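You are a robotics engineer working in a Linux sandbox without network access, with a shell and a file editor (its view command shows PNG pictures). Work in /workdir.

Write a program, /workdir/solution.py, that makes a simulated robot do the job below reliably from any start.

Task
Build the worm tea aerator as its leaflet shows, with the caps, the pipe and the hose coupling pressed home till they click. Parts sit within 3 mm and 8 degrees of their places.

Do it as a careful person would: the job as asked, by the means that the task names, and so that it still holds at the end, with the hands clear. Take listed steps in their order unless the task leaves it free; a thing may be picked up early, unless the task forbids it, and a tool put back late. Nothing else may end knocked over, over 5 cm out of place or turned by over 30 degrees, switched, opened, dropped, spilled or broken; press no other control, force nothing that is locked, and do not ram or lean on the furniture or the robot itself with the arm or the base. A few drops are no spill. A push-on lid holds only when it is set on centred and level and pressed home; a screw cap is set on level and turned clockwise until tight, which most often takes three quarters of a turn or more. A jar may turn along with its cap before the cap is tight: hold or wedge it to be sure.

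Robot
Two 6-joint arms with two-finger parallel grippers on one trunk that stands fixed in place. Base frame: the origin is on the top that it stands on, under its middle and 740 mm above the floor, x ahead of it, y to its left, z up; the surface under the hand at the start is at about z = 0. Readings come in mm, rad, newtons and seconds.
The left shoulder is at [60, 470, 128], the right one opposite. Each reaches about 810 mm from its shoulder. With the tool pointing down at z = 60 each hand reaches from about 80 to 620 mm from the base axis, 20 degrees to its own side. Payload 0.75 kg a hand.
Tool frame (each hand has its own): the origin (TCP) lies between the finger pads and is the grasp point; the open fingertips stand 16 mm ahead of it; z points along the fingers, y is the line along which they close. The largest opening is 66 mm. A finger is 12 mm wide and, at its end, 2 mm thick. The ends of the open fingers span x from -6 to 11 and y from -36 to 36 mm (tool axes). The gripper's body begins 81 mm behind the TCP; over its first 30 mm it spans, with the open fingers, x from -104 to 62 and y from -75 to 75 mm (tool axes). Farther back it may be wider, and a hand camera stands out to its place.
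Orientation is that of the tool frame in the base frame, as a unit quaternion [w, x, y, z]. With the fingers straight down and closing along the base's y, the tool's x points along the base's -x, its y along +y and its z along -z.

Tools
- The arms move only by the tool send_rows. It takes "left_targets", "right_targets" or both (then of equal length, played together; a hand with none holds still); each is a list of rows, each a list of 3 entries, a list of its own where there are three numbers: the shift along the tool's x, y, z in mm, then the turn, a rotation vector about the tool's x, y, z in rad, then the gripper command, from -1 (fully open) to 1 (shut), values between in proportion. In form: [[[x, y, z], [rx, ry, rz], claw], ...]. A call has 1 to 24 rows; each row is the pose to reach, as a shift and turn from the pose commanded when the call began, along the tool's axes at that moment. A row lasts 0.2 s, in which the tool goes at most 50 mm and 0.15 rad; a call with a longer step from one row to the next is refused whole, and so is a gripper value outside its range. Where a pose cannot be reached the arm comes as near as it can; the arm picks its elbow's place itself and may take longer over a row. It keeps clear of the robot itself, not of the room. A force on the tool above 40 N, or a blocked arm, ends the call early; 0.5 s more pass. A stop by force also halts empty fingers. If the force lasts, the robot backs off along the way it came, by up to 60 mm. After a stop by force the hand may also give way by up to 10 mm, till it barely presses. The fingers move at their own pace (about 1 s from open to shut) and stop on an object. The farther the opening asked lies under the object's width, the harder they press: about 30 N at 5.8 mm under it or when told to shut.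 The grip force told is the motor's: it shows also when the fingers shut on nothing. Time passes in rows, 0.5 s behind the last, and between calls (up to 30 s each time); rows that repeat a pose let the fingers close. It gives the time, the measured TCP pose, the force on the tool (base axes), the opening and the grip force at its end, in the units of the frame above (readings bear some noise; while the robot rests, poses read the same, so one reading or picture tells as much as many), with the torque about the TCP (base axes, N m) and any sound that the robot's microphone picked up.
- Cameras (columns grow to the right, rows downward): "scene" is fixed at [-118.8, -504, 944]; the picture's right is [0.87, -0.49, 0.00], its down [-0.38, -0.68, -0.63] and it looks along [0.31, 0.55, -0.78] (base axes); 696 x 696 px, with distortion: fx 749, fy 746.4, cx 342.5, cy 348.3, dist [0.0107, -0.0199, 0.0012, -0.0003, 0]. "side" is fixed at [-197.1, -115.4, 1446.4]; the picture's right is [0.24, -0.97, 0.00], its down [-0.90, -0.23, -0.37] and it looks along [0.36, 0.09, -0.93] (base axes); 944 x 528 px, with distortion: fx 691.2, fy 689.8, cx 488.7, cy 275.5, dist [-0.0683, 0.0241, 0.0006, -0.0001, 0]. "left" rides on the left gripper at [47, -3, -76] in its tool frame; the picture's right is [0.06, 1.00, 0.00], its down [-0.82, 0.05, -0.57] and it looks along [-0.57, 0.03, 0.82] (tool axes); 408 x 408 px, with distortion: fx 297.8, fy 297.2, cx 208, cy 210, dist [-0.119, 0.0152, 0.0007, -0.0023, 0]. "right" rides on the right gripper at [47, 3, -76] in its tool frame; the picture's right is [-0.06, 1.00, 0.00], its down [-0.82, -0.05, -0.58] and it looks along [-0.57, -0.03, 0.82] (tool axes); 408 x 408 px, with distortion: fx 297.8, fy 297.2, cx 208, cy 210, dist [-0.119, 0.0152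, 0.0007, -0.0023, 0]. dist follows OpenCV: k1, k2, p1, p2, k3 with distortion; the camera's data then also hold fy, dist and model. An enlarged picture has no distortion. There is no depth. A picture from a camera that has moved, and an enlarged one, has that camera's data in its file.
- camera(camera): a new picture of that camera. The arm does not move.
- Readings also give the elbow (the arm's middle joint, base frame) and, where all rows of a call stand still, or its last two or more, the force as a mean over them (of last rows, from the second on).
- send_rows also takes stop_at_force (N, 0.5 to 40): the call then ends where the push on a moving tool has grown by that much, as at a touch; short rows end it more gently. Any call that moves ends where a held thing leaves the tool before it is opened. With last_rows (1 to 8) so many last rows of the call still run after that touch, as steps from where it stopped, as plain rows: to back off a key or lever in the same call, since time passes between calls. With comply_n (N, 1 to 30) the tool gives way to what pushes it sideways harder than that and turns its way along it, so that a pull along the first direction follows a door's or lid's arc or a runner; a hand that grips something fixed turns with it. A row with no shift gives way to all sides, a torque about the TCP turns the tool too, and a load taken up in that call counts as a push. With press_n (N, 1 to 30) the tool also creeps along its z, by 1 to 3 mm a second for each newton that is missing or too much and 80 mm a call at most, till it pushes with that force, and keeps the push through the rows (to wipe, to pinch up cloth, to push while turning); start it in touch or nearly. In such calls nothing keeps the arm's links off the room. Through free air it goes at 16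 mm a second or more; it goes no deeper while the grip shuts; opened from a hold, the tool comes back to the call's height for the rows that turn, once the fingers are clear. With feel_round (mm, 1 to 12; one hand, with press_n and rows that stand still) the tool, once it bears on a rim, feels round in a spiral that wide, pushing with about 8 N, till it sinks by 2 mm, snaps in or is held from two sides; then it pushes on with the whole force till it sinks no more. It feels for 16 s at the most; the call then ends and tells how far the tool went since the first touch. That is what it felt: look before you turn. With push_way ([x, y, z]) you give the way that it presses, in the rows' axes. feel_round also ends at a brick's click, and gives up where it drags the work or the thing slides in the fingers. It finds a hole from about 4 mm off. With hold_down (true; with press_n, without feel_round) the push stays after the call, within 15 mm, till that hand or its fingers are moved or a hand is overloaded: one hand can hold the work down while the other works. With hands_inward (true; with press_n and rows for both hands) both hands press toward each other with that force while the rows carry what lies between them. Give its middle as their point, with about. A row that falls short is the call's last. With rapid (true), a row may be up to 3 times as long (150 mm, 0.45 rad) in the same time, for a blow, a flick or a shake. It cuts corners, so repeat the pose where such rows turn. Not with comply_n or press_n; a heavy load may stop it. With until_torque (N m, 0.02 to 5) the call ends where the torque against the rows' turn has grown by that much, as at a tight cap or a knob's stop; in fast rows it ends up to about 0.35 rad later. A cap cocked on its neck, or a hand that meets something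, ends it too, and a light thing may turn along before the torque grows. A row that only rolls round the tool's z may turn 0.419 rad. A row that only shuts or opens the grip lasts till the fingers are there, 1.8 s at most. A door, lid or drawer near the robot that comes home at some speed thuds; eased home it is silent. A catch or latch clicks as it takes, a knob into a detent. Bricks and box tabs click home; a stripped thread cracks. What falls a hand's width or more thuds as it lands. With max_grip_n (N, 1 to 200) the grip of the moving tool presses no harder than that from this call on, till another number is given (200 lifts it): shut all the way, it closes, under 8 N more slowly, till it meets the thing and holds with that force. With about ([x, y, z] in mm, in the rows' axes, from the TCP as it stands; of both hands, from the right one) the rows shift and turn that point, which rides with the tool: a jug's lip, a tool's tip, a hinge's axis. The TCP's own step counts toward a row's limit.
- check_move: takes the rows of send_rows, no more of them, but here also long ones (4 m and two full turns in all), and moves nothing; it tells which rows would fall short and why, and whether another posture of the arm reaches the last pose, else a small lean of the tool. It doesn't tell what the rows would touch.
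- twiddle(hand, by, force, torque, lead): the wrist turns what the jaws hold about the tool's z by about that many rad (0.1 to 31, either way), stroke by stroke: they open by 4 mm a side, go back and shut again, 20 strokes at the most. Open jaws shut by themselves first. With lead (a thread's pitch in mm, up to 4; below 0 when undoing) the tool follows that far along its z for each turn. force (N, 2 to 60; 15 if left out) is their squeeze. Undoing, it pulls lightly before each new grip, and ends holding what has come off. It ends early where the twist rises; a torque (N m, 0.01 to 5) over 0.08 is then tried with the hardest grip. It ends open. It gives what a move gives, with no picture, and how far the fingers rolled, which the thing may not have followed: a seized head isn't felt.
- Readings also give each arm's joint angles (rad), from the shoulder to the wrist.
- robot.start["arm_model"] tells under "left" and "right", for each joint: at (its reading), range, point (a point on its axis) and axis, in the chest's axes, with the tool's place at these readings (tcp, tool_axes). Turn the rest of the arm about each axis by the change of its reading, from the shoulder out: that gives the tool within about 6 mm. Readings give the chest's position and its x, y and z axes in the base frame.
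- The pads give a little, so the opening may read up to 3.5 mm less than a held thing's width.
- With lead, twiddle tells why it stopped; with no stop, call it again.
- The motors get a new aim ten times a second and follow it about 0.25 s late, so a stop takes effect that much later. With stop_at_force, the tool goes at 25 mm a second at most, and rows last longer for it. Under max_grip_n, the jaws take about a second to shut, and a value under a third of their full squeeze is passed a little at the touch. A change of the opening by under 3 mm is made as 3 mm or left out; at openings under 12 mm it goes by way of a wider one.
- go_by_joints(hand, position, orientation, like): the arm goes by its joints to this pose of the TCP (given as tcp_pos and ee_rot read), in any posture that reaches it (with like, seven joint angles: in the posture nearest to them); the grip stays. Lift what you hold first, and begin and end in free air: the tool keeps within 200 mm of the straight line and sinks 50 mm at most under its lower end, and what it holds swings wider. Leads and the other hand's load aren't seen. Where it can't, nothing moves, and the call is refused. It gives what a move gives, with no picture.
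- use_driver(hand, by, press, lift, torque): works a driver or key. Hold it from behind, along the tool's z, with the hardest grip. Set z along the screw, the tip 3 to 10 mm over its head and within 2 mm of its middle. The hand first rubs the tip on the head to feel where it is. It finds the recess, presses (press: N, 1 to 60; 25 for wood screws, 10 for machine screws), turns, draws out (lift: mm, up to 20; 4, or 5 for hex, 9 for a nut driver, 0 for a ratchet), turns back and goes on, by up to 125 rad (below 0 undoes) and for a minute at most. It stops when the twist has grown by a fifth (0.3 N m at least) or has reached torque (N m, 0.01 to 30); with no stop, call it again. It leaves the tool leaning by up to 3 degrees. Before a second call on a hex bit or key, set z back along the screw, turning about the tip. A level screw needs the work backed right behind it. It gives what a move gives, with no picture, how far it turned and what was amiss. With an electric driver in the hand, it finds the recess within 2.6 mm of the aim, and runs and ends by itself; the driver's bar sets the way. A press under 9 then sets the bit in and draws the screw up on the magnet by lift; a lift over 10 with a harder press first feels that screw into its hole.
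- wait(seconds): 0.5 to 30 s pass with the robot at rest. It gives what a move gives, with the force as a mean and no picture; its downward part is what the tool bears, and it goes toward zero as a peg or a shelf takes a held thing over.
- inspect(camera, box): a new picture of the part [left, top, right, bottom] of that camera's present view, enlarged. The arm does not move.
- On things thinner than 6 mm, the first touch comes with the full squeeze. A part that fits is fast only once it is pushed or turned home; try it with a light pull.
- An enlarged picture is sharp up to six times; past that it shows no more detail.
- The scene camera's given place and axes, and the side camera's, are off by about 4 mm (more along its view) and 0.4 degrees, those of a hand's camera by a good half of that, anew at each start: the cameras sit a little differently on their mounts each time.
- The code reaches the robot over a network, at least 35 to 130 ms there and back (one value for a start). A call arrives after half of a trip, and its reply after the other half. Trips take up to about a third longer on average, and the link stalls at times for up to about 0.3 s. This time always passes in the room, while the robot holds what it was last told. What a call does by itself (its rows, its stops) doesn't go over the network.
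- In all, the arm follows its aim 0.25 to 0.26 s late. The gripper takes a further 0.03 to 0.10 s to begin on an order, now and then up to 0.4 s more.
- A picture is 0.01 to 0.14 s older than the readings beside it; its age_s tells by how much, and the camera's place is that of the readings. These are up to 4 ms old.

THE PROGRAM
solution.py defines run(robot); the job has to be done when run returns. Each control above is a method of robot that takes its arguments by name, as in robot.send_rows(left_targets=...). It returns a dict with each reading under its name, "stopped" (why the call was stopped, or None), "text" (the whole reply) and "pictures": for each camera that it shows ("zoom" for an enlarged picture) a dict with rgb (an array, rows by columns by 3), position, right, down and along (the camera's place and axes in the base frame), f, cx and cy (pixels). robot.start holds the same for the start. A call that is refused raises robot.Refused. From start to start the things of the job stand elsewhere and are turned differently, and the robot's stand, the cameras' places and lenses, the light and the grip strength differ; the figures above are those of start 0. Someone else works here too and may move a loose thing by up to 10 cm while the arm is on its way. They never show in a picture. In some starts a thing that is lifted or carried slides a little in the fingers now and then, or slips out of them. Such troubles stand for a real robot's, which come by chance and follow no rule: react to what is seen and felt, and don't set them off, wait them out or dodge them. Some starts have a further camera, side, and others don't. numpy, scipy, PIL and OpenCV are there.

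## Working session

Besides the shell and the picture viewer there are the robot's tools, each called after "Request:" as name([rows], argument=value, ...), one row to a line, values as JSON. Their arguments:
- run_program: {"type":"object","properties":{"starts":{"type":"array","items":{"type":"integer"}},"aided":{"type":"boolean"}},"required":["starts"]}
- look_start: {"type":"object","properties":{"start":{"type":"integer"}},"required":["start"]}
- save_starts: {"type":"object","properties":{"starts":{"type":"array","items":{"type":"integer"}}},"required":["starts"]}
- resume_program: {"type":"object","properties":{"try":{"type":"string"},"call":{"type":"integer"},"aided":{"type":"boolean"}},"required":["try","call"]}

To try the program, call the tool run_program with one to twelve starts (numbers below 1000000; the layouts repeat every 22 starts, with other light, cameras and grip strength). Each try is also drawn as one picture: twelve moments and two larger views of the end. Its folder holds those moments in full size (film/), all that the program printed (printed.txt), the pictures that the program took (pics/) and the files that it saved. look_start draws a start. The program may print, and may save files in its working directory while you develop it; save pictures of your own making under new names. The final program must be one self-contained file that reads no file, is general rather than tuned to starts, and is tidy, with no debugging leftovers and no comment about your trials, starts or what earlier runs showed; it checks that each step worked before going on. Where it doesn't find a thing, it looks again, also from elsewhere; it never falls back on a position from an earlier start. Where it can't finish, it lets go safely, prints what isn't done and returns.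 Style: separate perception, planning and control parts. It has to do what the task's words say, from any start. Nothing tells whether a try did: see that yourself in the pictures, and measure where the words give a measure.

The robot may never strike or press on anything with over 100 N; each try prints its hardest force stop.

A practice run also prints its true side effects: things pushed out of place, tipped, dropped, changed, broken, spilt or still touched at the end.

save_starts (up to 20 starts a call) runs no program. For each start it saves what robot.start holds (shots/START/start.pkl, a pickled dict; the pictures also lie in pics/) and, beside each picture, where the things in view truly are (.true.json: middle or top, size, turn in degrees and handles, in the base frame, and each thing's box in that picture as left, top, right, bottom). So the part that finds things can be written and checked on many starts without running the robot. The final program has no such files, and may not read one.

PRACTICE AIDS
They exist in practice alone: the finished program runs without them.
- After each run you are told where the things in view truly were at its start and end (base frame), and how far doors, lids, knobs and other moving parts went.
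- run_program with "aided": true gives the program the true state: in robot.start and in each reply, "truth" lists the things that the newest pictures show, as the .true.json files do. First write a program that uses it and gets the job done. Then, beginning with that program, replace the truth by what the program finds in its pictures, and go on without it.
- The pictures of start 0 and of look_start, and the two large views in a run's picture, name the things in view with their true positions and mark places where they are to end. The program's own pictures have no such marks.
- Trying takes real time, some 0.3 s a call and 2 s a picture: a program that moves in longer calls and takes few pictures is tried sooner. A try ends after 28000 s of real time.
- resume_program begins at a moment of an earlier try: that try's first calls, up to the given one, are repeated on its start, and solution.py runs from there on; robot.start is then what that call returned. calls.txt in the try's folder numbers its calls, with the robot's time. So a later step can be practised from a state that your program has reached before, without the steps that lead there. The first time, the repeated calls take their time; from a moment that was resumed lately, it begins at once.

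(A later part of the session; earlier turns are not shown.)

Request:
run_program(starts=[58,25,30,32,38,14,35,4,26,28])

```text
start 58: the program ran to its end; ended at 955 s after 566 calls; force stops 0; side effects: none; picture: runs/020_start58/film.png
truly, at the start (base frame, mm): rubber gasket middle [454.0, 357.0, 15.0], turned -116.0 degrees; air stone middle [444.0, 449.0, 32.0], turned 147.0 degrees; rubber gasket middle [403.0, 196.0, 6.0], turned -125.0 degrees; air stone middle [495.0, 423.0, 23.0], turned 69.0 degrees; rubber gasket middle [498.0, 239.0, 6.0], turned -165.0 degrees; air stone middle [376.0, 409.0, 32.0], turned -139.0 degrees; rubber gasket middle [371.0, 279.0, 15.0], turned 77.0 degrees; air stone middle [430.0, 247.0, 32.0], turned -90.0 degrees; spacer collar middle [347.0, -118.0, 20.0], turned -94.0 degrees; mesh basket middle [424.0, -228.0, 49.0], turned -87.0 degrees; basket lid middle [247.0, -280.0, 15.0], turned -43.0 degrees; stone cap middle [296.0, 326.0, 18.0], turned 115.0 degrees; stone cap middle [260.0, 479.0, 9.0], turned 173.0 degrees; stone cap middle [248.0, 393.0, 12.0], turned 76.0 degrees; stone cap middle [302.0, 230.0, 18.0], turned 56.0 degrees; air pipe middle [426.0, -278.0, 92.0], turned -90.0 degrees
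truly, at the end (base frame, mm): rubber gasket middle [325.0, 111.0, 33.0], turned -156.0 degrees; air stone middle [425.0, 110.0, 62.0], turned 91.0 degrees; rubber gasket middle [325.0, 10.0, 33.0], turned -86.0 degrees; air stone middle [325.0, 111.0, 62.0], turned 21.0 degrees; rubber gasket middle [426.0, 10.0, 33.0], turned 156.0 degrees; air stone middle [325.0, 10.0, 62.0], turned 171.0 degrees; rubber gasket middle [425.0, 111.0, 33.0], turned 79.0 degrees; air stone middle [425.0, 10.0, 62.0], turned -110.0 degrees; spacer collar middle [375.0, 59.0, 56.0], turned -112.0 degrees; mesh basket middle [375.0, 61.0, 107.0], turned 28.0 degrees; basket lid middle [374.0, 60.0, 157.0], turned -162.0 degrees; stone cap middle [325.0, 10.0, 93.0], turned 102.0 degrees; stone cap middle [425.0, 110.0, 93.0], turned 142.0 degrees; stone cap middle [325.0, 110.0, 93.0], turned -125.0 degrees; stone cap middle [425.0, 10.0, 93.0], turned 94.0 degrees; air pipe middle [375.0, 60.0, 110.0], turned -60.0 degrees
The aerator is built.

start 25: the program ran to its end; ended at 969 s after 609 calls; force stops 0; side effects: none; picture: runs/020_start25/film.png
truly, at the start (base frame, mm): rubber gasket middle [369.0, 358.0, 15.0], turned 17.0 degrees; air stone middle [326.0, 436.0, 23.0], turned 172.0 degrees; rubber gasket middle [340.0, 294.0, 15.0], turned -136.0 degrees; air stone middle [434.0, 237.0, 23.0], turned -128.0 degrees; rubber gasket middle [424.0, 428.0, 6.0], turned 163.0 degrees; air stone middle [450.0, 301.0, 23.0], turned -101.0 degrees; rubber gasket middle [427.0, 149.0, 6.0], turned -47.0 degrees; air stone middle [323.0, 142.0, 15.0], turned 174.0 degrees; spacer collar middle [272.0, -168.0, 17.0], turned 154.0 degrees; mesh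 basket middle [376.0, -262.0, 49.0], turned 171.0 degrees; basket lid middle [215.0, -333.0, 16.0], turned 60.0 degrees; stone cap middle [211.0, 424.0, 9.0], turned 97.0 degrees; stone cap middle [203.0, 144.0, 9.0], turned 179.0 degrees; stone cap middle [296.0, 141.0, 9.0], turned -28.0 degrees; stone cap middle [197.0, 348.0, 9.0], turned -144.0 degrees; air pipe middle [405.0, -335.0, 92.0], turned -70.0 degrees
truly, at the end (base frame, mm): rubber gasket middle [275.0, 60.0, 33.0], turned 35.0 degrees; air stone middle [275.0, -39.0, 62.0], turned -173.0 degrees; rubber gasket middle [274.0, -39.0, 33.0], turned -172.0 degrees; air stone middle [376.0, 60.0, 62.0], turned -138.0 degrees; rubber gasket middle [375.0, 59.0, 33.0], turned 103.0 degrees; air stone middle [375.0, -40.0, 62.0], turned -104.0 degrees; rubber gasket middle [375.0, -41.0, 33.0], turned -66.0 degrees; air stone middle [275.0, 60.0, 62.0], turned 37.0 degrees; spacer collar middle [324.0, 10.0, 56.0], turned 117.0 degrees; mesh basket middle [325.0, 10.0, 107.0], turned 154.0 degrees; basket lid middle [325.0, 10.0, 157.0], turned -48.0 degrees; stone cap middle [375.0, 60.0, 93.0], turned -89.0 degrees; stone cap middle [375.0, -40.0, 93.0], turned 155.0 degrees; stone cap middle [275.0, 61.0, 93.0], turned 99.0 degrees; stone cap middle [275.0, -39.0, 93.0], turned -51.0 degrees; air pipe middle [325.0, 10.0, 110.0], turned -30.0 degrees
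The aerator is built.

start 30: the program ran to its end; ended at 1038 s after 588 calls; force stops 0; side effects: none; picture: runs/020_start30/film.png
truly, at the start (base frame, mm): rubber gasket middle [355.0, 327.0, 15.0], turned 106.0 degrees; air stone middle [445.0, 278.0, 14.0], turned -94.0 degrees; rubber gasket middle [385.0, 394.0, 6.0], turned -15.0 degrees; air stone middle [455.0, 150.0, 14.0], turned -93.0 degrees; rubber gasket middle [421.0, 249.0, 13.0], turned 114.0 degrees; air stone middle [307.0, 303.0, 32.0], turned -93.0 degrees; rubber gasket middle [290.0, 196.0, 15.0], turned 98.0 degrees; air stone middle [446.0, 95.0, 23.0], turned 117.0 degrees; spacer collar middle [381.0, -452.0, 11.0], turned -4.0 degrees; mesh basket middle [351.0, -183.0, 49.0], turned 86.0 degrees; basket lid middle [240.0, -193.0, 19.0], turned 62.0 degrees; stone cap middle [224.0, 317.0, 18.0], turned 45.0 degrees; stone cap middle [263.0, 128.0, 18.0], turned 131.0 degrees; stone cap middle [176.0, 211.0, 9.0], turned -173.0 degrees; stone cap middle [198.0, 90.0, 9.0], turned 154.0 degrees; air pipe middle [385.0, -363.0, 92.0], turned -87.0 degrees
truly, at the end (base frame, mm): rubber gasket middle [275.0, -90.0, 33.0], turned 17.0 degrees; air stone middle [275.0, 10.0, 62.0], turned 100.0 degrees; rubber gasket middle [375.0, 10.0, 33.0], turned -58.0 degrees; air stone middle [375.0, 9.0, 62.0], turned 49.0 degrees; rubber gasket middle [275.0, 10.0, 33.0], turned 7.0 degrees; air stone middle [275.0, -91.0, 62.0], turned -98.0 degrees; rubber gasket middle [376.0, -90.0, 33.0], turned 44.0 degrees; air stone middle [375.0, -89.0, 62.0], turned 131.0 degrees; spacer collar middle [325.0, -41.0, 56.0], turned 132.0 degrees; mesh basket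 middle [326.0, -41.0, 107.0], turned 145.0 degrees; basket lid middle [325.0, -40.0, 157.0], turned 108.0 degrees; stone cap middle [375.0, 10.0, 93.0], turned 4.0 degrees; stone cap middle [275.0, -90.0, 93.0], turned 83.0 degrees; stone cap middle [275.0, 10.0, 93.0], turned 2.0 degrees; stone cap middle [375.0, -90.0, 93.0], turned 128.0 degrees; air pipe middle [325.0, -40.0, 110.0], turned -47.0 degrees
The aerator is built.

start 32: the program ran to its end; ended at 1008 s after 580 calls; force stops 0; side effects: none; picture: runs/020_start32/film.png
truly, at the start (base frame, mm): rubber gasket middle [340.0, 221.0, 15.0], turned -119.0 degrees; air stone middle [286.0, 443.0, 23.0], turned -175.0 degrees; rubber gasket middle [246.0, 208.0, 15.0], turned 158.0 degrees; air stone middle [409.0, 286.0, 14.0], turned -88.0 degrees; rubber gasket middle [343.0, 453.0, 6.0], turned 79.0 degrees; air stone middle [413.0, 360.0, 23.0], turned -165.0 degrees; rubber gasket middle [409.0, 418.0, 6.0], turned 5.0 degrees; air stone middle [370.0, 154.0, 23.0], turned -133.0 degrees; spacer collar middle [224.0, -147.0, 15.0], turned -10.0 degrees; mesh basket middle [301.0, -152.0, 45.0], turned -39.0 degrees; basket lid middle [261.0, -351.0, 19.0], turned 154.0 degrees; stone cap middle [179.0, 444.0, 9.0], turned -119.0 degrees; stone cap middle [152.0, 298.0, 9.0], turned 102.0 degrees; stone cap middle [193.0, 243.0, 18.0], turned 27.0 degrees; stone cap middle [174.0, 172.0, 18.0], turned 167.0 degrees; air pipe middle [328.0, -370.0, 92.0], turned -91.0 degrees
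truly, at the end (base frame, mm): rubber gasket middle [325.0, -40.0, 33.0], turned -97.0 degrees; air stone middle [325.0, 60.0, 62.0], turned 135.0 degrees; rubber gasket middle [225.0, -40.0, 33.0], turned 141.0 degrees; air stone middle [225.0, 60.0, 62.0], turned 68.0 degrees; rubber gasket middle [325.0, 60.0, 33.0], turned 16.0 degrees; air stone middle [225.0, -40.0, 62.0], turned 141.0 degrees; rubber gasket middle [225.0, 60.0, 33.0], turned -25.0 degrees; air stone middle [325.0, -40.0, 62.0], turned -136.0 degrees; spacer collar middle [276.0, 10.0, 56.0], turned 155.0 degrees; mesh basket middle [275.0, 10.0, 107.0], turned -44.0 degrees; basket lid middle [276.0, 11.0, 157.0], turned -127.0 degrees; stone cap middle [225.0, 60.0, 93.0], turned 171.0 degrees; stone cap middle [325.0, 60.0, 93.0], turned -133.0 degrees; stone cap middle [225.0, -40.0, 93.0], turned 30.0 degrees; stone cap middle [325.0, -40.0, 94.0], turned 142.0 degrees; air pipe middle [275.0, 10.0, 110.0], turned -45.0 degrees
The aerator is built.

start 38: the program ran to its end; ended at 871 s after 498 calls; force stops 0; side effects: none; picture: runs/020_start38/film.png
truly, at the start (base frame, mm): rubber gasket middle [406.0, 440.0, 6.0], turned -18.0 degrees; air stone middle [395.0, 499.0, 23.0], turned -7.0 degrees; rubber gasket middle [356.0, 254.0, 15.0], turned -5.0 degrees; air stone middle [297.0, 391.0, 32.0], turned 101.0 degrees; rubber gasket middle [274.0, 215.0, 13.0], turned -165.0 degrees; air stone middle [282.0, 456.0, 32.0], turned 175.0 degrees; rubber gasket middle [408.0, 219.0, 6.0], turned 102.0 degrees; air stone middle [405.0, 326.0, 23.0], turned -9.0 degrees; spacer collar middle [176.0, -103.0, 20.0], turned -122.0 degrees; mesh basket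 middle [281.0, -92.0, 49.0], turned 49.0 degrees; basket lid middle [203.0, -184.0, 19.0], turned -92.0 degrees; stone cap middle [147.0, 279.0, 9.0], turned -69.0 degrees; stone cap middle [220.0, 328.0, 18.0], turned 144.0 degrees; stone cap middle [151.0, 212.0, 9.0], turned 173.0 degrees; stone cap middle [190.0, 452.0, 18.0], turned -97.0 degrees; air pipe middle [310.0, -258.0, 92.0], turned -92.0 degrees
truly, at the end (base frame, mm): rubber gasket middle [225.0, 110.0, 33.0], turned -124.0 degrees; air stone middle [225.0, 110.0, 62.0], turned -94.0 degrees; rubber gasket middle [325.0, 110.0, 33.0], turned -38.0 degrees; air stone middle [225.0, 10.0, 62.0], turned 49.0 degrees; rubber gasket middle [325.0, 9.0, 33.0], turned -149.0 degrees; air stone middle [325.0, 109.0, 62.0], turned 109.0 degrees; rubber gasket middle [225.0, 10.0, 33.0], turned 66.0 degrees; air stone middle [325.0, 10.0, 62.0], turned -46.0 degrees; spacer collar middle [275.0, 60.0, 56.0], turned -82.0 degrees; mesh basket middle [275.0, 59.0, 107.0], turned 24.0 degrees; basket lid middle [275.0, 60.0, 157.0], turned -77.0 degrees; stone cap middle [225.0, 10.0, 93.0], turned -102.0 degrees; stone cap middle [325.0, 110.0, 93.0], turned 88.0 degrees; stone cap middle [325.0, 10.0, 93.0], turned -145.0 degrees; stone cap middle [225.0, 110.0, 93.0], turned -155.0 degrees; air pipe middle [275.0, 60.0, 110.0], turned -63.0 degrees
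The aerator is built.

start 14: the program ran to its end; ended at 430 s after 221 calls; force stops 0; side effects: none; picture: runs/020_start14/film.png
truly, at the start (base frame, mm): rubber gasket middle [454.0, 357.0, 15.0], turned -116.0 degrees; air stone middle [444.0, 449.0, 32.0], turned 147.0 degrees; rubber gasket middle [403.0, 196.0, 6.0], turned -125.0 degrees; air stone middle [495.0, 423.0, 23.0], turned 69.0 degrees; rubber gasket middle [498.0, 239.0, 6.0], turned -165.0 degrees; air stone middle [376.0, 409.0, 32.0], turned -139.0 degrees; rubber gasket middle [371.0, 279.0, 15.0], turned 77.0 degrees; air stone middle [430.0, 247.0, 32.0], turned -90.0 degrees; spacer collar middle [347.0, -118.0, 20.0], turned -94.0 degrees; mesh basket middle [424.0, -228.0, 49.0], turned -87.0 degrees; basket lid middle [247.0, -280.0, 15.0], turned -43.0 degrees; stone cap middle [296.0, 326.0, 18.0], turned 115.0 degrees; stone cap middle [260.0, 479.0, 9.0], turned 173.0 degrees; stone cap middle [248.0, 393.0, 12.0], turned 76.0 degrees; stone cap middle [302.0, 230.0, 18.0], turned 56.0 degrees; air pipe middle [426.0, -278.0, 92.0], turned -90.0 degrees
truly, at the end (base frame, mm): rubber gasket middle [454.0, 357.0, 15.0], turned -116.0 degrees; air stone middle [444.0, 449.0, 32.0], turned 147.0 degrees; rubber gasket middle [403.0, 196.0, 6.0], turned -125.0 degrees; air stone middle [495.0, 423.0, 23.0], turned 69.0 degrees; rubber gasket middle [498.0, 239.0, 6.0], turned -165.0 degrees; air stone middle [376.0, 409.0, 32.0], turned -139.0 degrees; rubber gasket middle [371.0, 279.0, 15.0], turned 77.0 degrees; air stone middle [430.0, 247.0, 32.0], turned -90.0 degrees; spacer collar middle [375.0, 60.0, 56.0], turned -113.0 degrees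; mesh basket middle [375.0, 61.0, 107.0], turned 28.0 degrees; basket lid middle [375.0, 60.0, 157.0], turned -163.0 degrees; stone cap middle [296.0, 326.0, 18.0], turned 115.0 degrees; stone cap middle [260.0, 479.0, 9.0], turned 173.0 degrees; stone cap middle [248.0, 393.0, 12.0], turned 76.0 degrees; stone cap middle [302.0, 230.0, 18.0], turned 56.0 degrees; air pipe middle [375.0, 60.0, 110.0], turned -74.0 degrees
Not in place or not clicked home: gasket, gasket, gasket, gasket, stone, stone, stone, stone, cap, cap, cap, cap.

start 35: the program ran to its end; ended at 477 s after 268 calls; force stops 0; side effects: none; picture: runs/020_start35/film.png
truly, at the start (base frame, mm): rubber gasket middle [428.0, 362.0, 15.0], turned 159.0 degrees; air stone middle [470.0, 438.0, 23.0], turned 52.0 degrees; rubber gasket middle [365.0, 196.0, 15.0], turned 163.0 degrees; air stone middle [424.0, 291.0, 32.0], turned 127.0 degrees; rubber gasket middle [508.0, 278.0, 6.0], turned 96.0 degrees; air stone middle [506.0, 342.0, 23.0], turned -37.0 degrees; rubber gasket middle [500.0, 168.0, 6.0], turned -137.0 degrees; air stone middle [352.0, 449.0, 23.0], turned 169.0 degrees; spacer collar middle [267.0, -171.0, 16.0], turned -142.0 degrees; mesh basket middle [484.0, -263.0, 45.0], turned -25.0 degrees; basket lid middle [360.0, -316.0, 19.0], turned -10.0 degrees; stone cap middle [248.0, 411.0, 9.0], turned 178.0 degrees; stone cap middle [291.0, 238.0, 18.0], turned -56.0 degrees; stone cap middle [318.0, 378.0, 18.0], turned -2.0 degrees; stone cap middle [250.0, 300.0, 9.0], turned 153.0 degrees; air pipe middle [410.0, -383.0, 92.0], turned -94.0 degrees
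truly, at the end (base frame, mm): rubber gasket middle [428.0, 362.0, 15.0], turned 159.0 degrees; air stone middle [470.0, 438.0, 23.0], turned 52.0 degrees; rubber gasket middle [365.0, 196.0, 15.0], turned 163.0 degrees; air stone middle [424.0, 291.0, 32.0], turned 127.0 degrees; rubber gasket middle [508.0, 278.0, 6.0], turned 96.0 degrees; air stone middle [506.0, 342.0, 23.0], turned -37.0 degrees; rubber gasket middle [500.0, 168.0, 6.0], turned -137.0 degrees; air stone middle [352.0, 449.0, 23.0], turned 169.0 degrees; spacer collar middle [375.0, 9.0, 56.0], turned 175.0 degrees; mesh basket middle [375.0, 9.0, 107.0], turned -29.0 degrees; basket lid middle [375.0, 10.0, 157.0], turned 66.0 degrees; stone cap middle [248.0, 411.0, 9.0], turned 178.0 degrees; stone cap middle [291.0, 238.0, 18.0], turned -56.0 degrees; stone cap middle [318.0, 378.0, 18.0], turned -2.0 degrees; stone cap middle [250.0, 300.0, 9.0], turned 153.0 degrees; air pipe middle [375.0, 10.0, 110.0], turned -51.0 degrees
Not in place or not clicked home: gasket, gasket, gasket, gasket, stone, stone, stone, stone, cap, cap, cap, cap.

start 4: the program ran to its end; ended at 649 s after 446 calls; force stops 0; side effects: none; picture: runs/020_start4/film.png
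truly, at the start (base frame, mm): rubber gasket middle [393.0, 440.0, 6.0], turned 49.0 degrees; air stone middle [309.0, 439.0, 23.0], turned -33.0 degrees; rubber gasket middle [344.0, 301.0, 15.0], turned -172.0 degrees; air stone middle [407.0, 299.0, 23.0], turned -71.0 degrees; rubber gasket middle [326.0, 164.0, 13.0], turned 138.0 degrees; air stone middle [397.0, 145.0, 23.0], turned 102.0 degrees; rubber gasket middle [268.0, 361.0, 15.0], turned 131.0 degrees; air stone middle [343.0, 235.0, 32.0], turned -131.0 degrees; spacer collar middle [268.0, -330.0, 20.0], turned 42.0 degrees; mesh basket middle [352.0, -198.0, 49.0], turned -87.0 degrees; basket lid middle [154.0, -276.0, 16.0], turned 35.0 degrees; stone cap middle [155.0, 301.0, 13.0], turned 179.0 degrees; stone cap middle [145.0, 205.0, 9.0], turned -179.0 degrees; stone cap middle [209.0, 229.0, 18.0], turned -13.0 degrees; stone cap middle [216.0, 341.0, 18.0], turned -41.0 degrees; air pipe middle [317.0, -358.0, 92.0], turned -99.0 degrees
truly, at the end (base frame, mm): rubber gasket middle [393.0, 440.0, 6.0], turned 49.0 degrees; air stone middle [309.0, 439.0, 23.0], turned -33.0 degrees; rubber gasket middle [344.0, 301.0, 15.0], turned -172.0 degrees; air stone middle [407.0, 299.0, 23.0], turned -71.0 degrees; rubber gasket middle [326.0, 164.0, 13.0], turned 138.0 degrees; air stone middle [397.0, 145.0, 23.0], turned 102.0 degrees; rubber gasket middle [268.0, 361.0, 15.0], turned 131.0 degrees; air stone middle [343.0, 235.0, 32.0], turned -131.0 degrees; spacer collar middle [275.0, 9.0, 56.0], turned 113.0 degrees; mesh basket middle [275.0, 10.0, 107.0], turned -107.0 degrees; basket lid middle [274.0, 10.0, 157.0], turned -19.0 degrees; stone cap middle [155.0, 301.0, 13.0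], turned 179.0 degrees; stone cap middle [145.0, 205.0, 9.0], turned -179.0 degrees; stone cap middle [209.0, 229.0, 18.0], turned -13.0 degrees; stone cap middle [216.0, 341.0, 18.0], turned -41.0 degrees; air pipe middle [275.0, 10.0, 110.0], turned -56.0 degrees
Not in place or not clicked home: gasket, gasket, gasket, gasket, stone, stone, stone, stone, cap, cap, cap, cap.

start 26: the program ran to its end; ended at 549 s after 335 calls; force stops 0; side effects: none; picture: runs/020_start26/film.png
truly, at the start (base frame, mm): rubber gasket middle [393.0, 440.0, 6.0], turned 49.0 degrees; air stone middle [309.0, 439.0, 23.0], turned -33.0 degrees; rubber gasket middle [344.0, 301.0, 15.0], turned -172.0 degrees; air stone middle [407.0, 299.0, 23.0], turned -71.0 degrees; rubber gasket middle [326.0, 164.0, 13.0], turned 138.0 degrees; air stone middle [397.0, 145.0, 23.0], turned 102.0 degrees; rubber gasket middle [268.0, 361.0, 15.0], turned 131.0 degrees; air stone middle [343.0, 235.0, 32.0], turned -131.0 degrees; spacer collar middle [268.0, -330.0, 20.0], turned 42.0 degrees; mesh basket middle [352.0, -198.0, 49.0], turned -87.0 degrees; basket lid middle [154.0, -276.0, 16.0], turned 35.0 degrees; stone cap middle [155.0, 301.0, 13.0], turned 179.0 degrees; stone cap middle [145.0, 205.0, 9.0], turned -179.0 degrees; stone cap middle [209.0, 229.0, 18.0], turned -13.0 degrees; stone cap middle [216.0, 341.0, 18.0], turned -41.0 degrees; air pipe middle [317.0, -358.0, 92.0], turned -99.0 degrees
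truly, at the end (base frame, mm): rubber gasket middle [393.0, 440.0, 6.0], turned 49.0 degrees; air stone middle [309.0, 439.0, 23.0], turned -33.0 degrees; rubber gasket middle [344.0, 301.0, 15.0], turned -172.0 degrees; air stone middle [407.0, 299.0, 23.0], turned -71.0 degrees; rubber gasket middle [326.0, 164.0, 13.0], turned 138.0 degrees; air stone middle [397.0, 145.0, 23.0], turned 102.0 degrees; rubber gasket middle [268.0, 361.0, 15.0], turned 131.0 degrees; air stone middle [343.0, 235.0, 32.0], turned -131.0 degrees; spacer collar middle [274.0, 10.0, 56.0], turned 117.0 degrees; mesh basket middle [275.0, 11.0, 107.0], turned -118.0 degrees; basket lid middle [275.0, 10.0, 157.0], turned 25.0 degrees; stone cap middle [155.0, 301.0, 13.0], turned 179.0 degrees; stone cap middle [145.0, 205.0, 9.0], turned -179.0 degrees; stone cap middle [209.0, 229.0, 18.0], turned -13.0 degrees; stone cap middle [216.0, 341.0, 18.0], turned -41.0 degrees; air pipe middle [275.0, 10.0, 110.0], turned -58.0 degrees
Not in place or not clicked home: gasket, gasket, gasket, gasket, stone, stone, stone, stone, cap, cap, cap, cap.

start 28: the program ran to its end; ended at 835 s after 479 calls; force stops 0; side effects: none; picture: runs/020_start28/film.png
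truly, at the start (base frame, mm): rubber gasket middle [453.0, 246.0, 6.0], turned 87.0 degrees; air stone middle [357.0, 191.0, 32.0], turned -162.0 degrees; rubber gasket middle [431.0, 308.0, 10.0], turned -83.0 degrees; air stone middle [342.0, 400.0, 23.0], turned -80.0 degrees; rubber gasket middle [305.0, 97.0, 6.0], turned 118.0 degrees; air stone middle [450.0, 101.0, 23.0], turned 168.0 degrees; rubber gasket middle [374.0, 104.0, 10.0], turned 94.0 degrees; air stone middle [309.0, 242.0, 32.0], turned 8.0 degrees; spacer collar middle [284.0, -273.0, 20.0], turned -53.0 degrees; mesh basket middle [389.0, -221.0, 49.0], turned 51.0 degrees; basket lid middle [201.0, -327.0, 17.0], turned -11.0 degrees; stone cap middle [199.0, 232.0, 9.0], turned 119.0 degrees; stone cap middle [202.0, 346.0, 9.0], turned -34.0 degrees; stone cap middle [253.0, 401.0, 9.0], turned -119.0 degrees; stone cap middle [196.0, 132.0, 9.0], turned 129.0 degrees; air pipe middle [384.0, -402.0, 92.0], turned -80.0 degrees
truly, at the end (base frame, mm): rubber gasket middle [275.0, 9.0, 33.0], turned 51.0 degrees; air stone middle [376.0, 10.0, 62.0], turned -131.0 degrees; rubber gasket middle [376.0, -90.0, 33.0], turned -111.0 degrees; air stone middle [275.0, 9.0, 62.0], turned -119.0 degrees; rubber gasket middle [376.0, 10.0, 33.0], turned 77.0 degrees; air stone middle [375.0, -91.0, 62.0], turned -179.0 degrees; rubber gasket middle [275.0, -90.0, 33.0], turned 46.0 degrees; air stone middle [275.0, -90.0, 62.0], turned -43.0 degrees; spacer collar middle [284.0, -273.0, 20.0], turned -53.0 degrees; mesh basket middle [389.0, -221.0, 49.0], turned 51.0 degrees; basket lid middle [201.0, -327.0, 17.0], turned -11.0 degrees; stone cap middle [275.0, -90.0, 93.0], turned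 65.0 degrees; stone cap middle [375.0, 10.0, 93.0], turned 22.0 degrees; stone cap middle [275.0, 10.0, 93.0], turned -106.0 degrees; stone cap middle [375.0, -90.0, 93.0], turned 105.0 degrees; air pipe middle [384.0, -402.0, 92.0], turned -80.0 degrees
Not in place or not clicked home: pipe, collar, basket, lid, coupling.
```

```bash
cd /workdir; python3 st.py 020; for s in 58 25 30 32 38; do echo "== $s"; grep -E "TROUBLE|CRASH|NO PLAN|staging|thumb" runs/020_start$s/trace.txt | cut -c1-140; done; for s in 14 35 4 26 28; do echo "== $s"; grep -E "TROUBLE|CRASH|take|thumb|FAULT \[|set down|done" runs/020_start$s/trace.txt | grep -v injected | sed 's/  */ /g' | cut -d' ' -f2,5- | cut -c1-120 | awk '/FAULT/{f=1} f{print} /done/{f=0}'; done
```

```text
020_start14/ 388.1 v56 coupling held 0.72 100 [-1.16 -0. 0.84 0.08 7.04 -0.1 ]
020_start25/ 144.7 v32 gasket held 0.70 121 [ 1.11 -0.04 -2.6 -0.32 8.53 0.16]
020_start26/ 170.8 v33 pipe held 0.66 128 [ 3.07 -0.04 -0.64 -0.27 1.26 0.05]
020_start30/ 825.5 v107 collar held 0.96 126 [ 3.92 0.48 -1.24 0. -0.43 -0. ]
020_start32/ 150.8 v32 gasket held 0.75 120 [ 1.25 -0.08 -3.17 -0.51 9.79 0.27]
020_start32/ 164.2 v36 gasket held 0.78 119 [ 0.28 0.02 -0.35 -0.25 7.6 0.18]
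020_start32/ 826.5 v114 collar held 0.71 116 [-4.45 -0.09 -0.89 0.29 -0.82 -0.36]
020_start35/ 303.2 v47 basket held 0.51 164 [-3.16 -0.38 -0.46 -0.13 1.06 0.09]
020_start35/ 306.2 v48 basket held 0.48 164 [ 0.01 -0.06 0.04 0.12 0.09 -0.11]
020_start35/ 445.2 v62 coupling held 0.74 117 [-2.28 -0.56 -3.38 -0.8 -0.64 0.78]
020_start4/t 255.1 v39 pipe held 0.85 73 [ 4.8 0.98 5.4 -0.39 -0.8 0.37]
020_start4/t 400.3 v54 basket held 0.49 146 [ 1.44 0.74 0.62 0.04 0.72 -0.03]
020_start58/ 136.8 v29 gasket held 0.63 113 [ 1.16 -0.17 -2.63 -0.03 2.97 0.02]
check basket 9 mean [0.75 0.04] sd [0.03 0.42] min 0.70
check cap 25 mean [0.83 0.54] sd [0.03 0.53] min 0.76
check collar 9 mean [0.83 0.16] sd [0.03 0.42] min 0.78
check coupling 10 mean [0.79 0.95] sd [0.03 2.06] min 0.73
check gasket 24 mean [0.89 0.73] sd [0.02 0.42] min 0.85
check lid 15 mean [0.53 0.36] sd [0.37 0.52] min 0.06
check pipe 9 mean [0.8  0.61] sd [0.04 0.85] min 0.74
check stone 24 mean [0.85 0.86] sd [0.02 0.81] min 0.80
down basket 9 mean [ 0.34 -0.05  1.48] sd [0.37 0.51 1.57] 
down cap 24 mean [-0.13  0.09  0.32] sd [0.24 0.37 0.55] 
down collar 9 mean [-0.23 -0.09  1.56] sd [0.34 0.52 1.17] 
down coupling 9 mean [-0.01 -0.14 -0.05] sd [0.32 0.25 2.32] 
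down gasket 24 mean [-0.02 -0.06  1.61] sd [0.28 0.36 1.12] 
down lid 9 mean [-0.14 -0.03  0.87] sd [0.39 0.5  0.51] 
down pipe 9 mean [ 0.21 -0.07 -0.14] sd [0.43 0.57 0.84] 
down stone 24 mean [ 0.03 -0.08  1.39] sd [0.33 0.47 0.71] 
first ok basket 9 mean [1.] sd [0.] 
first ok cap 24 mean [1.] sd [0.] 
first ok collar 9 mean [1.] sd [0.] 
first ok coupling 9 mean [0.22] sd [0.42] 
first ok gasket 24 mean [1.] sd [0.] 
first ok lid 9 mean [1.] sd [0.] 
first ok pipe 9 mean [1.] sd [0.] 
first ok stone 24 mean [0.96] sd [0.2] 
held1 basket 9 mean [ 0.54 -0.3   0.02  0.08 -0.09  0.4   0.05] sd [0.03 1.45 0.35 1.03 0.16 0.36 0.12] min 0.49
held1 cap 28 mean [ 0.87 -0.04  0.07 -0.03  0.04  0.21 -0.02] sd [0.05 0.68 0.18 0.61 0.13 0.54 0.08] min 0.72
held1 collar 9 mean [ 0.9  -0.24  0.1  -0.31 -0.02  0.12 -0.01] sd [0.07 2.   0.25 0.47 0.23 0.54 0.17] min 0.71
held1 coupling 11 mean [ 0.79 -0.51  0.08 -0.83 -0.11 -0.    0.13] sd [0.05 1.34 0.36 1.05 0.3  0.73 0.29] min 0.71
held1 gasket 24 mean [ 0.87 -0.4   0.04  0.63  0.04  0.84 -0.01] sd [0.05 0.51 0.19 0.44 0.19 0.48 0.06] min 0.77
held1 lid 9 mean [ 0.89 -0.23  0.1   0.18  0.04  0.36 -0.05] sd [0.02 1.06 0.33 0.36 0.21 0.25 0.12] min 0.85
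held1 pipe 11 mean [ 0.79  0.06  0.11  0.46  0.1   0.24 -0.06] sd [0.06 1.98 0.42 1.63 0.29 0.78 0.18] min 0.66
held1 stone 25 mean [ 0.89 -0.01  0.04  0.09  0.12  0.36 -0.05] sd [0.07 0.5  0.14 0.32 0.22 0.29 0.12] min 0.72
held2 basket 18 mean [ 0.55  0.05 -0.04 -0.12 -0.07 -0.07  0.03] sd [0.04 0.36 0.18 0.47 0.24 0.98 0.15] min 0.48
held2 cap 25 mean [ 0.87  0.11 -0.   -0.14  0.03  0.18 -0.02] sd [0.04 0.12 0.03 0.18 0.09 0.13 0.06] min 0.73
held2 collar 18 mean [ 0.91  0.   -0.01  0.    0.02 -0.01 -0.01] sd [0.07 0.03 0.02 0.05 0.06 0.04 0.05] min 0.71
held2 coupling 10 mean [ 0.76 -0.08 -0.    0.05  0.01  0.65 -0.  ] sd [0.02 0.36 0.04 0.27 0.07 2.13 0.08] min 0.72
held2 gasket 55 mean [ 0.8   0.24 -0.02 -0.55 -0.03  1.1   0.03] sd [0.1  0.38 0.05 0.88 0.14 2.1  0.06] min 0.61
held2 lid 18 mean [ 0.88 -0.   -0.    0.01  0.01 -0.01 -0.01] sd [0.02 0.02 0.01 0.04 0.03 0.05 0.02] min 0.84
held2 pipe 9 mean [ 0.8  -0.11 -0.01  0.04 -0.   -0.14 -0.  ] sd [0.06 0.21 0.06 0.1  0.04 0.37 0.02] min 0.69
held2 stone 51 mean [ 0.89  0.01 -0.   -0.03  0.01  0.2  -0.01] sd [0.06 0.05 0.02 0.11 0.06 0.65 0.06] min 0.65
miss basket 22 mean [-0.26 -0.06  0.15] sd [0.65 0.78 1.02] 
miss cap 60 mean [ 0.07 -0.25  0.23] sd [0.6  0.6  0.75] 
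miss collar 18 mean [-0.1  -0.08  0.24] sd [0.53 0.8  0.79] 
miss coupling 26 mean [ 0.27  0.27 -0.05] sd [0.36 0.7  0.59] 
miss gasket 50 mean [0.11 0.02 0.12] sd [0.62 0.66 0.65] 
miss lid 22 mean [0.   0.21 0.23] sd [0.79 0.52 0.61] 
miss pipe 28 mean [-0.09 -0.05  0.22] sd [0.49 0.69 0.71] 
miss stone 54 mean [-0.06  0.09  0.17] sd [0.67 0.6  0.61] 
sunk basket 9 mean [-0.04 -0.03 -7.83] sd [0.32 0.52 1.07] 
sunk cap 24 mean [ 0.11 -0.2  -7.77] sd [0.38 0.43 0.94] 
sunk collar 9 mean [ 0.12  0.19 -7.45] sd [0.38 0.62 0.73] 
sunk coupling 9 mean [ 0.48  0.57 -4.35] sd [0.43 0.39 0.7 ] 
sunk gasket 28 mean [ 0.29 -0.36 -6.98] sd [0.47 1.15 3.03] 
sunk lid 9 mean [ 0.11  0.01 -7.57] sd [0.32 0.29 1.26] 
sunk pipe 9 mean [ 0.14 -0.27 -8.05] sd [0.38 0.82 1.27] 
sunk stone 27 mean [ 0.16 -0.07 -7.17] sd [0.45 0.9  2.12] 
== 58
 229.2 c132 v42 take stone [499.04 425.29  22.49] [-0.    0.01  1.  ] left lean 0.00 cost 0.00 staging
 574.8 c332 v90 take cap [254.26 394.03  11.17] [-0.97  0.25  0.01] left lean -90.00 cost 4.20 staging
 668.5 c379 v99    thumbing left lean 0.00 depth 0.00 cost 0.00
 682.9 c389 v100    thumb [-1.74  0.96 -0.35] force [-4.2  3.8 -0.8]
== 25
 284.4 c158 v53 TROUBLE Trouble the stone has moved
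 371.3 c205 v66 TROUBLE Missing the stone is not where it was
 410.3 c231 v73 take cap [296.3  142.34   8.82] [-0.01 -0.01  1.  ] left lean -24.00 cost 1.35 staging
 815.9 c434 v114 TROUBLE NoWay no clear way
== 30
 652.0 c342 v91 take cap [170.02 210.34   9.77] [-0.01  0.   -1.  ] right lean -128.00 cost 4.97 staging
 852.0 c439 v111 TROUBLE NoWay no clear way
 943.9 c485 v123 take coupling [ 226.18 -404.63   17.56] [-0.46 -0.89  0.02] right lean 90.00 cost 1.50 staging
== 32
 153.0 c85 v33 TROUBLE Trouble the gasket has slid in the fingers
 675.0 c368 v99 take cap [177.1  442.05   8.14] [ 0.01 -0.    1.  ] NO PLAN staging
== 38
== 14
121.0 FAULT ['drop', 'pipe', 0, 0.3]
140.5 take pipe [ 448.48 -176.56 92.13] [ 0. -0.01 1. ] right lean 30.00 cost 2.63 
187.7 done pipe True 0.93
388.1 FAULT ['weak', 'coupling', 0]
395.2 done coupling False 6.88
== 35
227.7 FAULT ['drop', 'basket', 0, 0.4]
254.3 take basket [ 306.98 -102.56 25.44] [ 0.96 -0.23 0.17] right lean 30.00 cost 0.76 
264.3 TROUBLE Trouble the basket has moved
264.3 take basket [ 305.07 -106.3 30.62] [ 0.98 -0.16 0.15] right lean 30.00 cost 2.24 
327.1 done basket False -0.41
399.7 FAULT ['drop', 'coupling', 0, 0.5]
415.2 take coupling [ 337.58 -473.01 11.64] [-0.76 -0.65 0.01] right lean 45.00 cost 1.17 
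472.6 done coupling True 0.48
== 4
134.4 FAULT ['drop', 'pipe', 0, 0.7]
164.7 take pipe [ 385.1 -137.04 8. ] [ 0.64 -0.77 0. ] right lean 90.00 cost 3.51 staging
210.9 set down [ 79.8 -178.83 9.29] [0.89 0.45 0.03] force [-1. -2.5 0.4]
213.9 take pipe [ 79.8 -178.83 9.29] [0.89 0.45 0.03] right lean 45.00 cost 2.06 staging
263.1 set down [ 79.23 -178.42 83.02] [ 0.01 -0.02 1. ] force [0.2 1.1 4.5]
267.9 take pipe [ 79.23 -178.42 83.02] [ 0.01 -0.02 1. ] right lean 10.00 cost 0.12 
318.6 done pipe True 1.33
446.1 FAULT ['drop', 'lid', 0, 0.9]
471.0 done lid False None
574.0 FAULT ['drop', 'coupling', 0, 0.6]
592.8 take coupling [123.13 -84.94 12.66] [0.37 0.93 0.01] right lean 59.00 cost 4.95 
644.3 done coupling True 0.56
== 26
136.1 FAULT ['drop', 'pipe', 0, 0.55]
149.8 take pipe [ 348.42 -129.6 82.45] [-0.01 -0.01 1. ] right lean 10.00 cost 0.18 
197.2 done pipe True 1.43
272.0 FAULT ['drop', 'basket', 0, 0.6]
305.7 take basket [ 262.63 -206.22 37.98] [0.2 0.98 0.01] right lean 45.00 cost 2.51 
366.1 done basket False 0.21
388.8 FAULT ['drop', 'lid', 0, 0.3]
400.7 check_move right hand would fall short: row 9, 10 (row 9: the arm can't take that pose from this posture; short by
400.7 take coupling [ 194.34 -165.16 21.35] [-0. 1. -0.] right lean 70.00 cost 1.32 staging
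413.7 check_move right hand would fall short: row 9, 10, 11, 12 (row 9: the arm can't take that pose from this posture; 
435.7 set down [ 100.06 -179.61 13.95] [ 0.13 0.99 -0.01] force [ 0.1 -0.1 6. ]
439.1 take lid [ 230.34 -149.9 16.82] [0. 0. 1.] left lean 30.00 cost 0.15 
486.8 done lid False 0.72
== 28
165.3 FAULT ['drop', 'gasket', 1, 0.8]
177.7 take gasket [276.48 -40.46 32.98] [ 0. -0.01 1. ] right lean 20.00 cost 0.64 
223.9 done gasket False 0.99
368.4 FAULT ['drop', 'stone', 1, 0.75]
383.2 take stone [318.69 -5.05 50.33] [ 0.01 -0. 1. ] right lean 20.00 cost 0.15 
428.1 done stone False 1.83
493.2 FAULT ['drop', 'stone', 3, 0.4]
504.9 take stone [380.36 253.25 31.19] [ 0.01 -0. 1. ] left lean 20.00 cost 0.12 
538.1 done stone False 2.31
561.1 FAULT ['drop', 'cap', 0, 0.85]
574.9 take cap [367.29 -48.42 34.26] [0.01 0.01 1. ] left lean 30.00 cost 1.71 
625.9 done cap True 0.05
690.7 FAULT ['drop', 'cap', 2, 0.5]
706.7 take cap [337.78 208.47 18.19] [0.01 0. 1. ] left lean 10.00 cost 0.63 
741.4 done cap True 0.36
```

View /workdir/runs/020_start58/film.png

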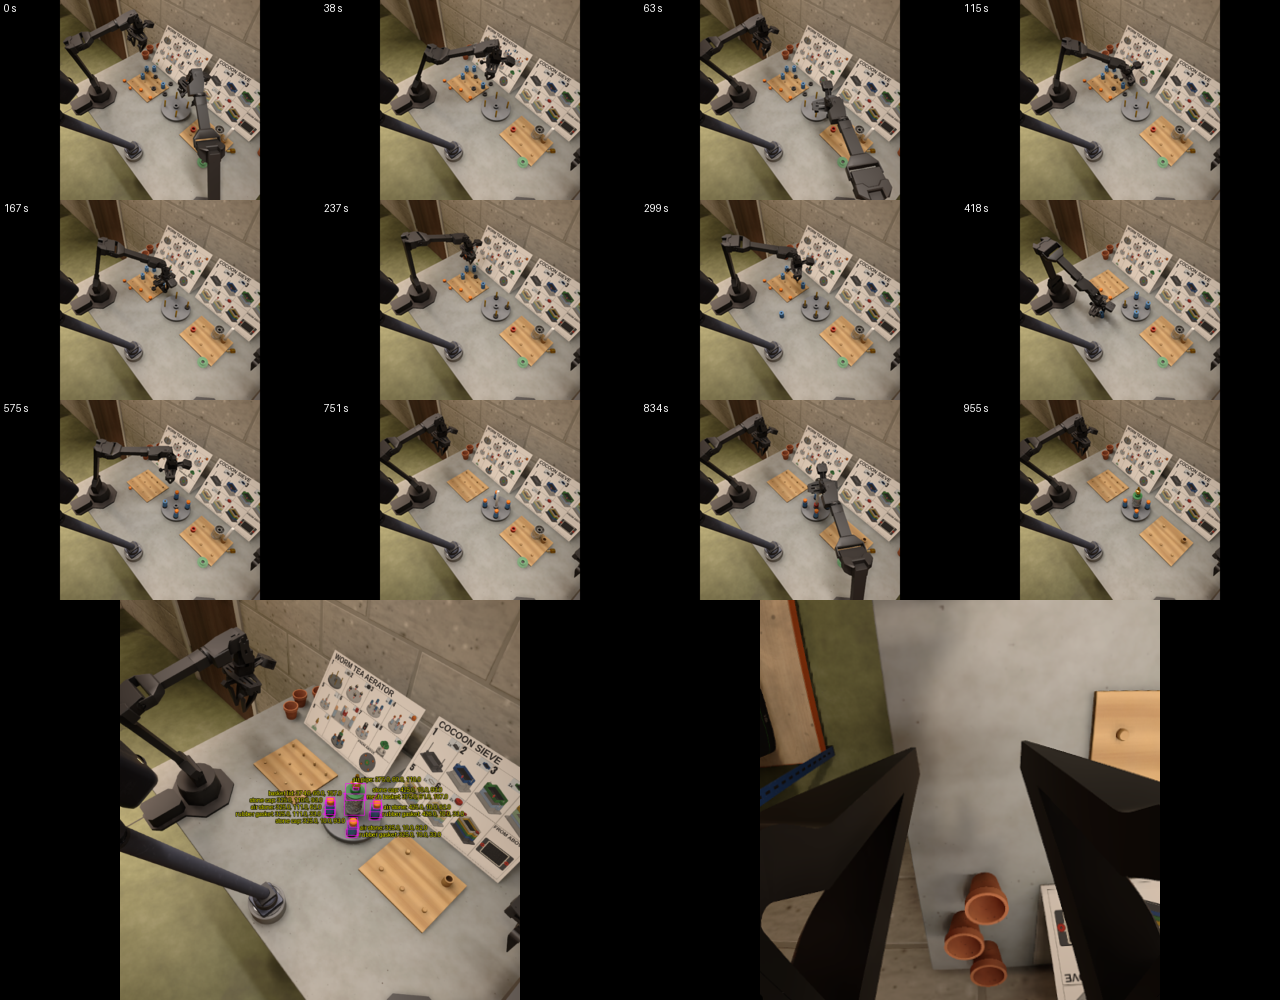

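```bash
cd /workdir; show(){ awk -v a=$2 -v b=$3 '$1>=a&&$1<=b' runs/020_start$1/trace.txt | grep -v "grasp miss" | sed 's/  */ /g' | cut -d' ' -f2,4- | cut -c1-135; echo; }; show 58 645 700; show 32 135 175; show 25 800 825; show 30 838 860
```

```text
645.9 v97 settled [ 0.16 -0.29 3.06]
650.5 v97 sunk [ 0.14 -0.75 -5.83] force [ 2.9 -1.4 0.6] sight [ 0.4 -0.85 -0.34]
653.4 v97 press 8 [-0.51 0.11 1.4 ] [ 0. -0.3 -0.11] force [ 0.9 -1.7 7.3]
654.5 v97 press 14 [-0.55 0.18 1.22] [ 0.39 -0.39 -0.49] force [-1.1 1. 11.8]
655.7 v97 press 20 [-0.53 0.08 1.23] [ 0.67 -0.67 -0.62] force [-3.8 2.1 18.5]
656.8 v97 press 25 [-0.7 0.11 1.02] [ 0.83 -0.87 -0.96] force [ 0.9 -0.6 23.2]
658.0 v97 press 30 [-0.52 0.03 1.14] [ 1.03 -1.26 -1.34] force [ 1.7 -2.1 28.4]
659.1 v97 press 34 [-0.62 0.14 0.96] [ 1.07 -1.11 -1.22] force [ 0.4 -0.8 33.1]
660.5 v98 held 0.92 84 [ 0.44 -0.07 -0.66 0.04 0.2 -0.04]
660.5 v98 no click [-0.18 0.13 1.92]
660.5 v98 down 0.00 [-0.18 0.13 1.92] force [-0.4 2.3 1.1]
668.5 v99 base 0.63 271 [ 0.84 0.31 0.45 -0.09 -0.03 -0.09]
668.5 v99 check 0.81 0.90 67 [ 0.05 -0.29 1.78 0.11 -0.3 -0. ]
668.5 v99 done cap False 1.78
668.5 v99 thumbing left lean 0.00 depth 0.00 cost 0.00
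671.5 v100 base 0.70 325 [-0.08 0.04 0.71 -0. 0.03 0.16]
682.9 v100 thumb [-1.74 0.96 -0.35] force [-4.2 3.8 -0.8]
684.1 v100 press 8 [-1.54 1.07 -0.56] [ 0.17 0.15 -0.04] force [ 1.3 -1.8 5.6]
685.2 v100 [left send_rows] heard: snap
685.2 v100 press 14 [-1.46 0.97 -1.96] [ 0.17 0.16 -0.05] force [-1. 0.2 9.4]
691.5 v101 base 0.62 316 [-0.26 0.11 0.52 -0.12 0.03 -0.12]
691.5 v101 check 0.81 0.90 68 [ 0.02 -0.35 0.64 -0.09 -0.36 -0. ]
691.5 v101 done cap True 0.64
691.5 v101 take pipe [ 431.96 -276.57 91.5 ] [0. 0. 1.] right lean 30.00 cost 2.54 
698.0 v102 follow 0.86 0.86 0.81 89 [-0.93 -0.56 1.53]

135.4 v29 seating lean 20.24 drop 0.00 q [-1.09 0.63 1.29 -0. 0.87 0. ] cost 0.02
140.4 v30 held 0.84 115 [-1. 0.17 0.56 0.28 0.94 -0.09]
140.4 v30 base 0.91 104 [ 0.55 -1.47 -0.73 -0.05 0.44 -0. ]
140.4 v30 over seat [ 1.06 2.18 21.63]
143.0 v31 held 0.87 115 [-0.02 -0.02 0.02 0.17 0.07 -0.04]
143.0 v31 base 0.91 93 [-0.34 0.15 -1.14 -0.13 0.43 -0.01]
143.0 v31 over seat [-0.29 -0.94 8.89]
148.4 v31 settled [ 0.04 -0.66 3.48]
150.8 v31 sunk [ 0.68 -0.5 -6.11] force [-1.3 1.5 0.5] sight [ 0.36 -0.61 -0.71]
150.8 v32 held 0.75 120 [ 1.25 -0.08 -3.17 -0.51 9.79 0.27]
150.8 v32 seen [-0.89 2.46 -3.53]
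153.0 v33 held 0.69 120 [ 0.18 -0.01 -0.44 -0.27 0.71 0.14]
153.0 v33 TROUBLE Trouble the gasket has slid in the fingers
153.0 v33 seating lean 31.80 drop 6.85 q [-1.09 0.54 1.52 -0.02 0.53 0.01] cost 0.32
155.3 v34 held 0.68 120 [-0.06 -0.02 0.1 -0.01 0.01 0.01]
155.3 v34 base 0.93 131 [ 0.75 -0.26 -1.94 -0.05 0.27 0. ]
155.3 v34 over seat [-0.31 0.8 24.85]
157.3 v35 held 0.73 120 [-0.18 0.01 0.51 0.1 -1.03 -0.05]
157.3 v35 base 0.94 122 [-0.43 -0.03 -1.03 -0.08 0.36 -0.02]
157.3 v35 over seat [ 0.05 -0.89 7.69]
159.2 v35 settled [-0. 0.39 3.11]
162.2 v35 sunk [ 0.64 -0.75 0.32] force [-2.7 4.9 8.3] sight [ 0.4 -0.71 -0.58]
164.2 v36 held 0.78 119 [ 0.28 0.02 -0.35 -0.25 7.6 0.18]
164.2 v36 base 0.94 140 [ 0.54 -0.06 -1.24 -0.14 0.37 0.02]
164.2 v36 over seat [-0.95 0.81 13.28]
172.5 v36 settled [-0.46 0.21 2.84]
174.7 v36 sunk [ 0.69 -2.21 1.4 ] force [ 0.7 -1.1 5.1] sight [ 0.43 -0.77 -0.47]

804.7 v112 down 13.52 [-0.54 0.62 14.05] force [0.4 1.5 0.5]
812.5 v113 base 0.64 494 [ 0.58 1.22 0.47 -0.21 0.13 0.17]
812.5 v113 check 0.82 0.79 59 [-0.38 0.28 -0.17 0.62 -0.45 0. ]
812.5 v113 done collar False -0.17
812.5 v113 take basket [ 375.27 -261.05 49.03] [ 0. -0.02 1. ] right lean 30.00 cost 0.68 
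815.9 v114 TROUBLE NoWay no clear way
815.9 v114 take basket [ 375.81 -261.13 47.97] [0. 0.01 1. ] right lean 30.00 cost 0.68 

841.1 v109 down 13.52 [-0.48 0.37 15.15] force [ 0.1 -0.6 0.5]
849.1 v110 base 0.64 506 [ 0.75 0.22 0.78 -0.19 0.14 0.21]
849.1 v110 check 0.84 0.82 64 [-0.08 -0.38 -0.03 0.29 -0.46 -0. ]
849.1 v110 done collar False -0.03
849.1 v110 take basket [ 349.38 -183.8 47.12] [-0.03 0.04 1. ] right lean 30.00 cost 0.65 
852.0 v111 TROUBLE NoWay no clear way
852.0 v111 take basket [ 349.12 -183.23 49.01] [0. 0.01 1. ] right lean 30.00 cost 0.69 
```

```bash
cd /workdir; show(){ awk -v a=$2 -v b=$3 '$1>=a&&$1<=b' runs/020_start$1/trace.txt | grep -v "grasp miss" | sed 's/  */ /g' | cut -d' ' -f2,4- | cut -c1-135; echo; }; show 32 175 200; show 25 815 840; grep -h "seating lean" -B6 runs/020_start58/trace.txt | grep -A6 -B0 "near look" | awk '$1>620 && $1<645' | cut -c1-150; python3 lg.py 020_start32 31 32 35 36
```

```text
176.8 v37 held 0.77 119 [-0.06 0.09 0. -0.07 2.28 0.07]
176.8 v37 base 0.94 127 [-0.23 -0.09 -1.51 -0.1 0.36 -0.01]
176.8 v37 over seat [ 0.74 -0.34 12.04]
187.0 v37 settled [-0.87 -2.29 3.01]
189.4 v37 sunk [ 0.61 -4.8 1.49] force [-2.5 2.3 6.7] sight [ 0.44 -0.79 -0.43]
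191.7 v38 held 0.77 118 [ 0.09 -0.11 -0.26 -0.04 2.26 0.03]
191.7 v38 base 0.91 124 [ 0.42 -0.38 -1.36 -0.15 0.37 0. ]
191.7 v38 over seat [ 0.64 -1.29 9.83]
195.0 v38 settled [-1.09 1.95 2.89]
197.2 v38 sunk [-1.01 2.21 -8.19] force [-1.1 3.5 -0.8] sight [ 0.45 -0.79 -0.41]
197.2 v39 held 0.78 118 [ 0.06 0.03 -0.1 -0.11 0.01 0.1 ]
197.2 v39 seen [-1.02 2.33 -8.16]

815.9 v114 TROUBLE NoWay no clear way
815.9 v114 take basket [ 375.81 -261.13 47.97] [0. 0.01 1. ] right lean 30.00 cost 0.68 
826.6 v116 follow 0.59 0.47 0.58 457 [1.27 0.87 0.47]
826.6 v116 near look [ 1.27 0.87 -0.26] 0.00 lean 30.00
832.2 v116 gap 53.30 squeeze 16.30
835.3 v116 seating lean 30.09 drop 0.00 q [ 1.07 0.4 1.56 -0. 0.65 0. ] cost 0.28

 622.4 c353 v95    near look [ 0.12  1.15 -0.57] 0.50 lean 45.00
 626.4 c355 v95    grasp miss [ 0.47 -1.13  0.46]
 626.4 c355 v95    grasp miss [ 0.47 -1.13  0.46]
 627.4 c356 v95    gap 22.90 squeeze 29.60
 629.7 c357 v95    seating lean 45.23 drop 0.00 q [-0.8   0.04  2.19 -1.05  0.31  1.31] cost 3.06
```

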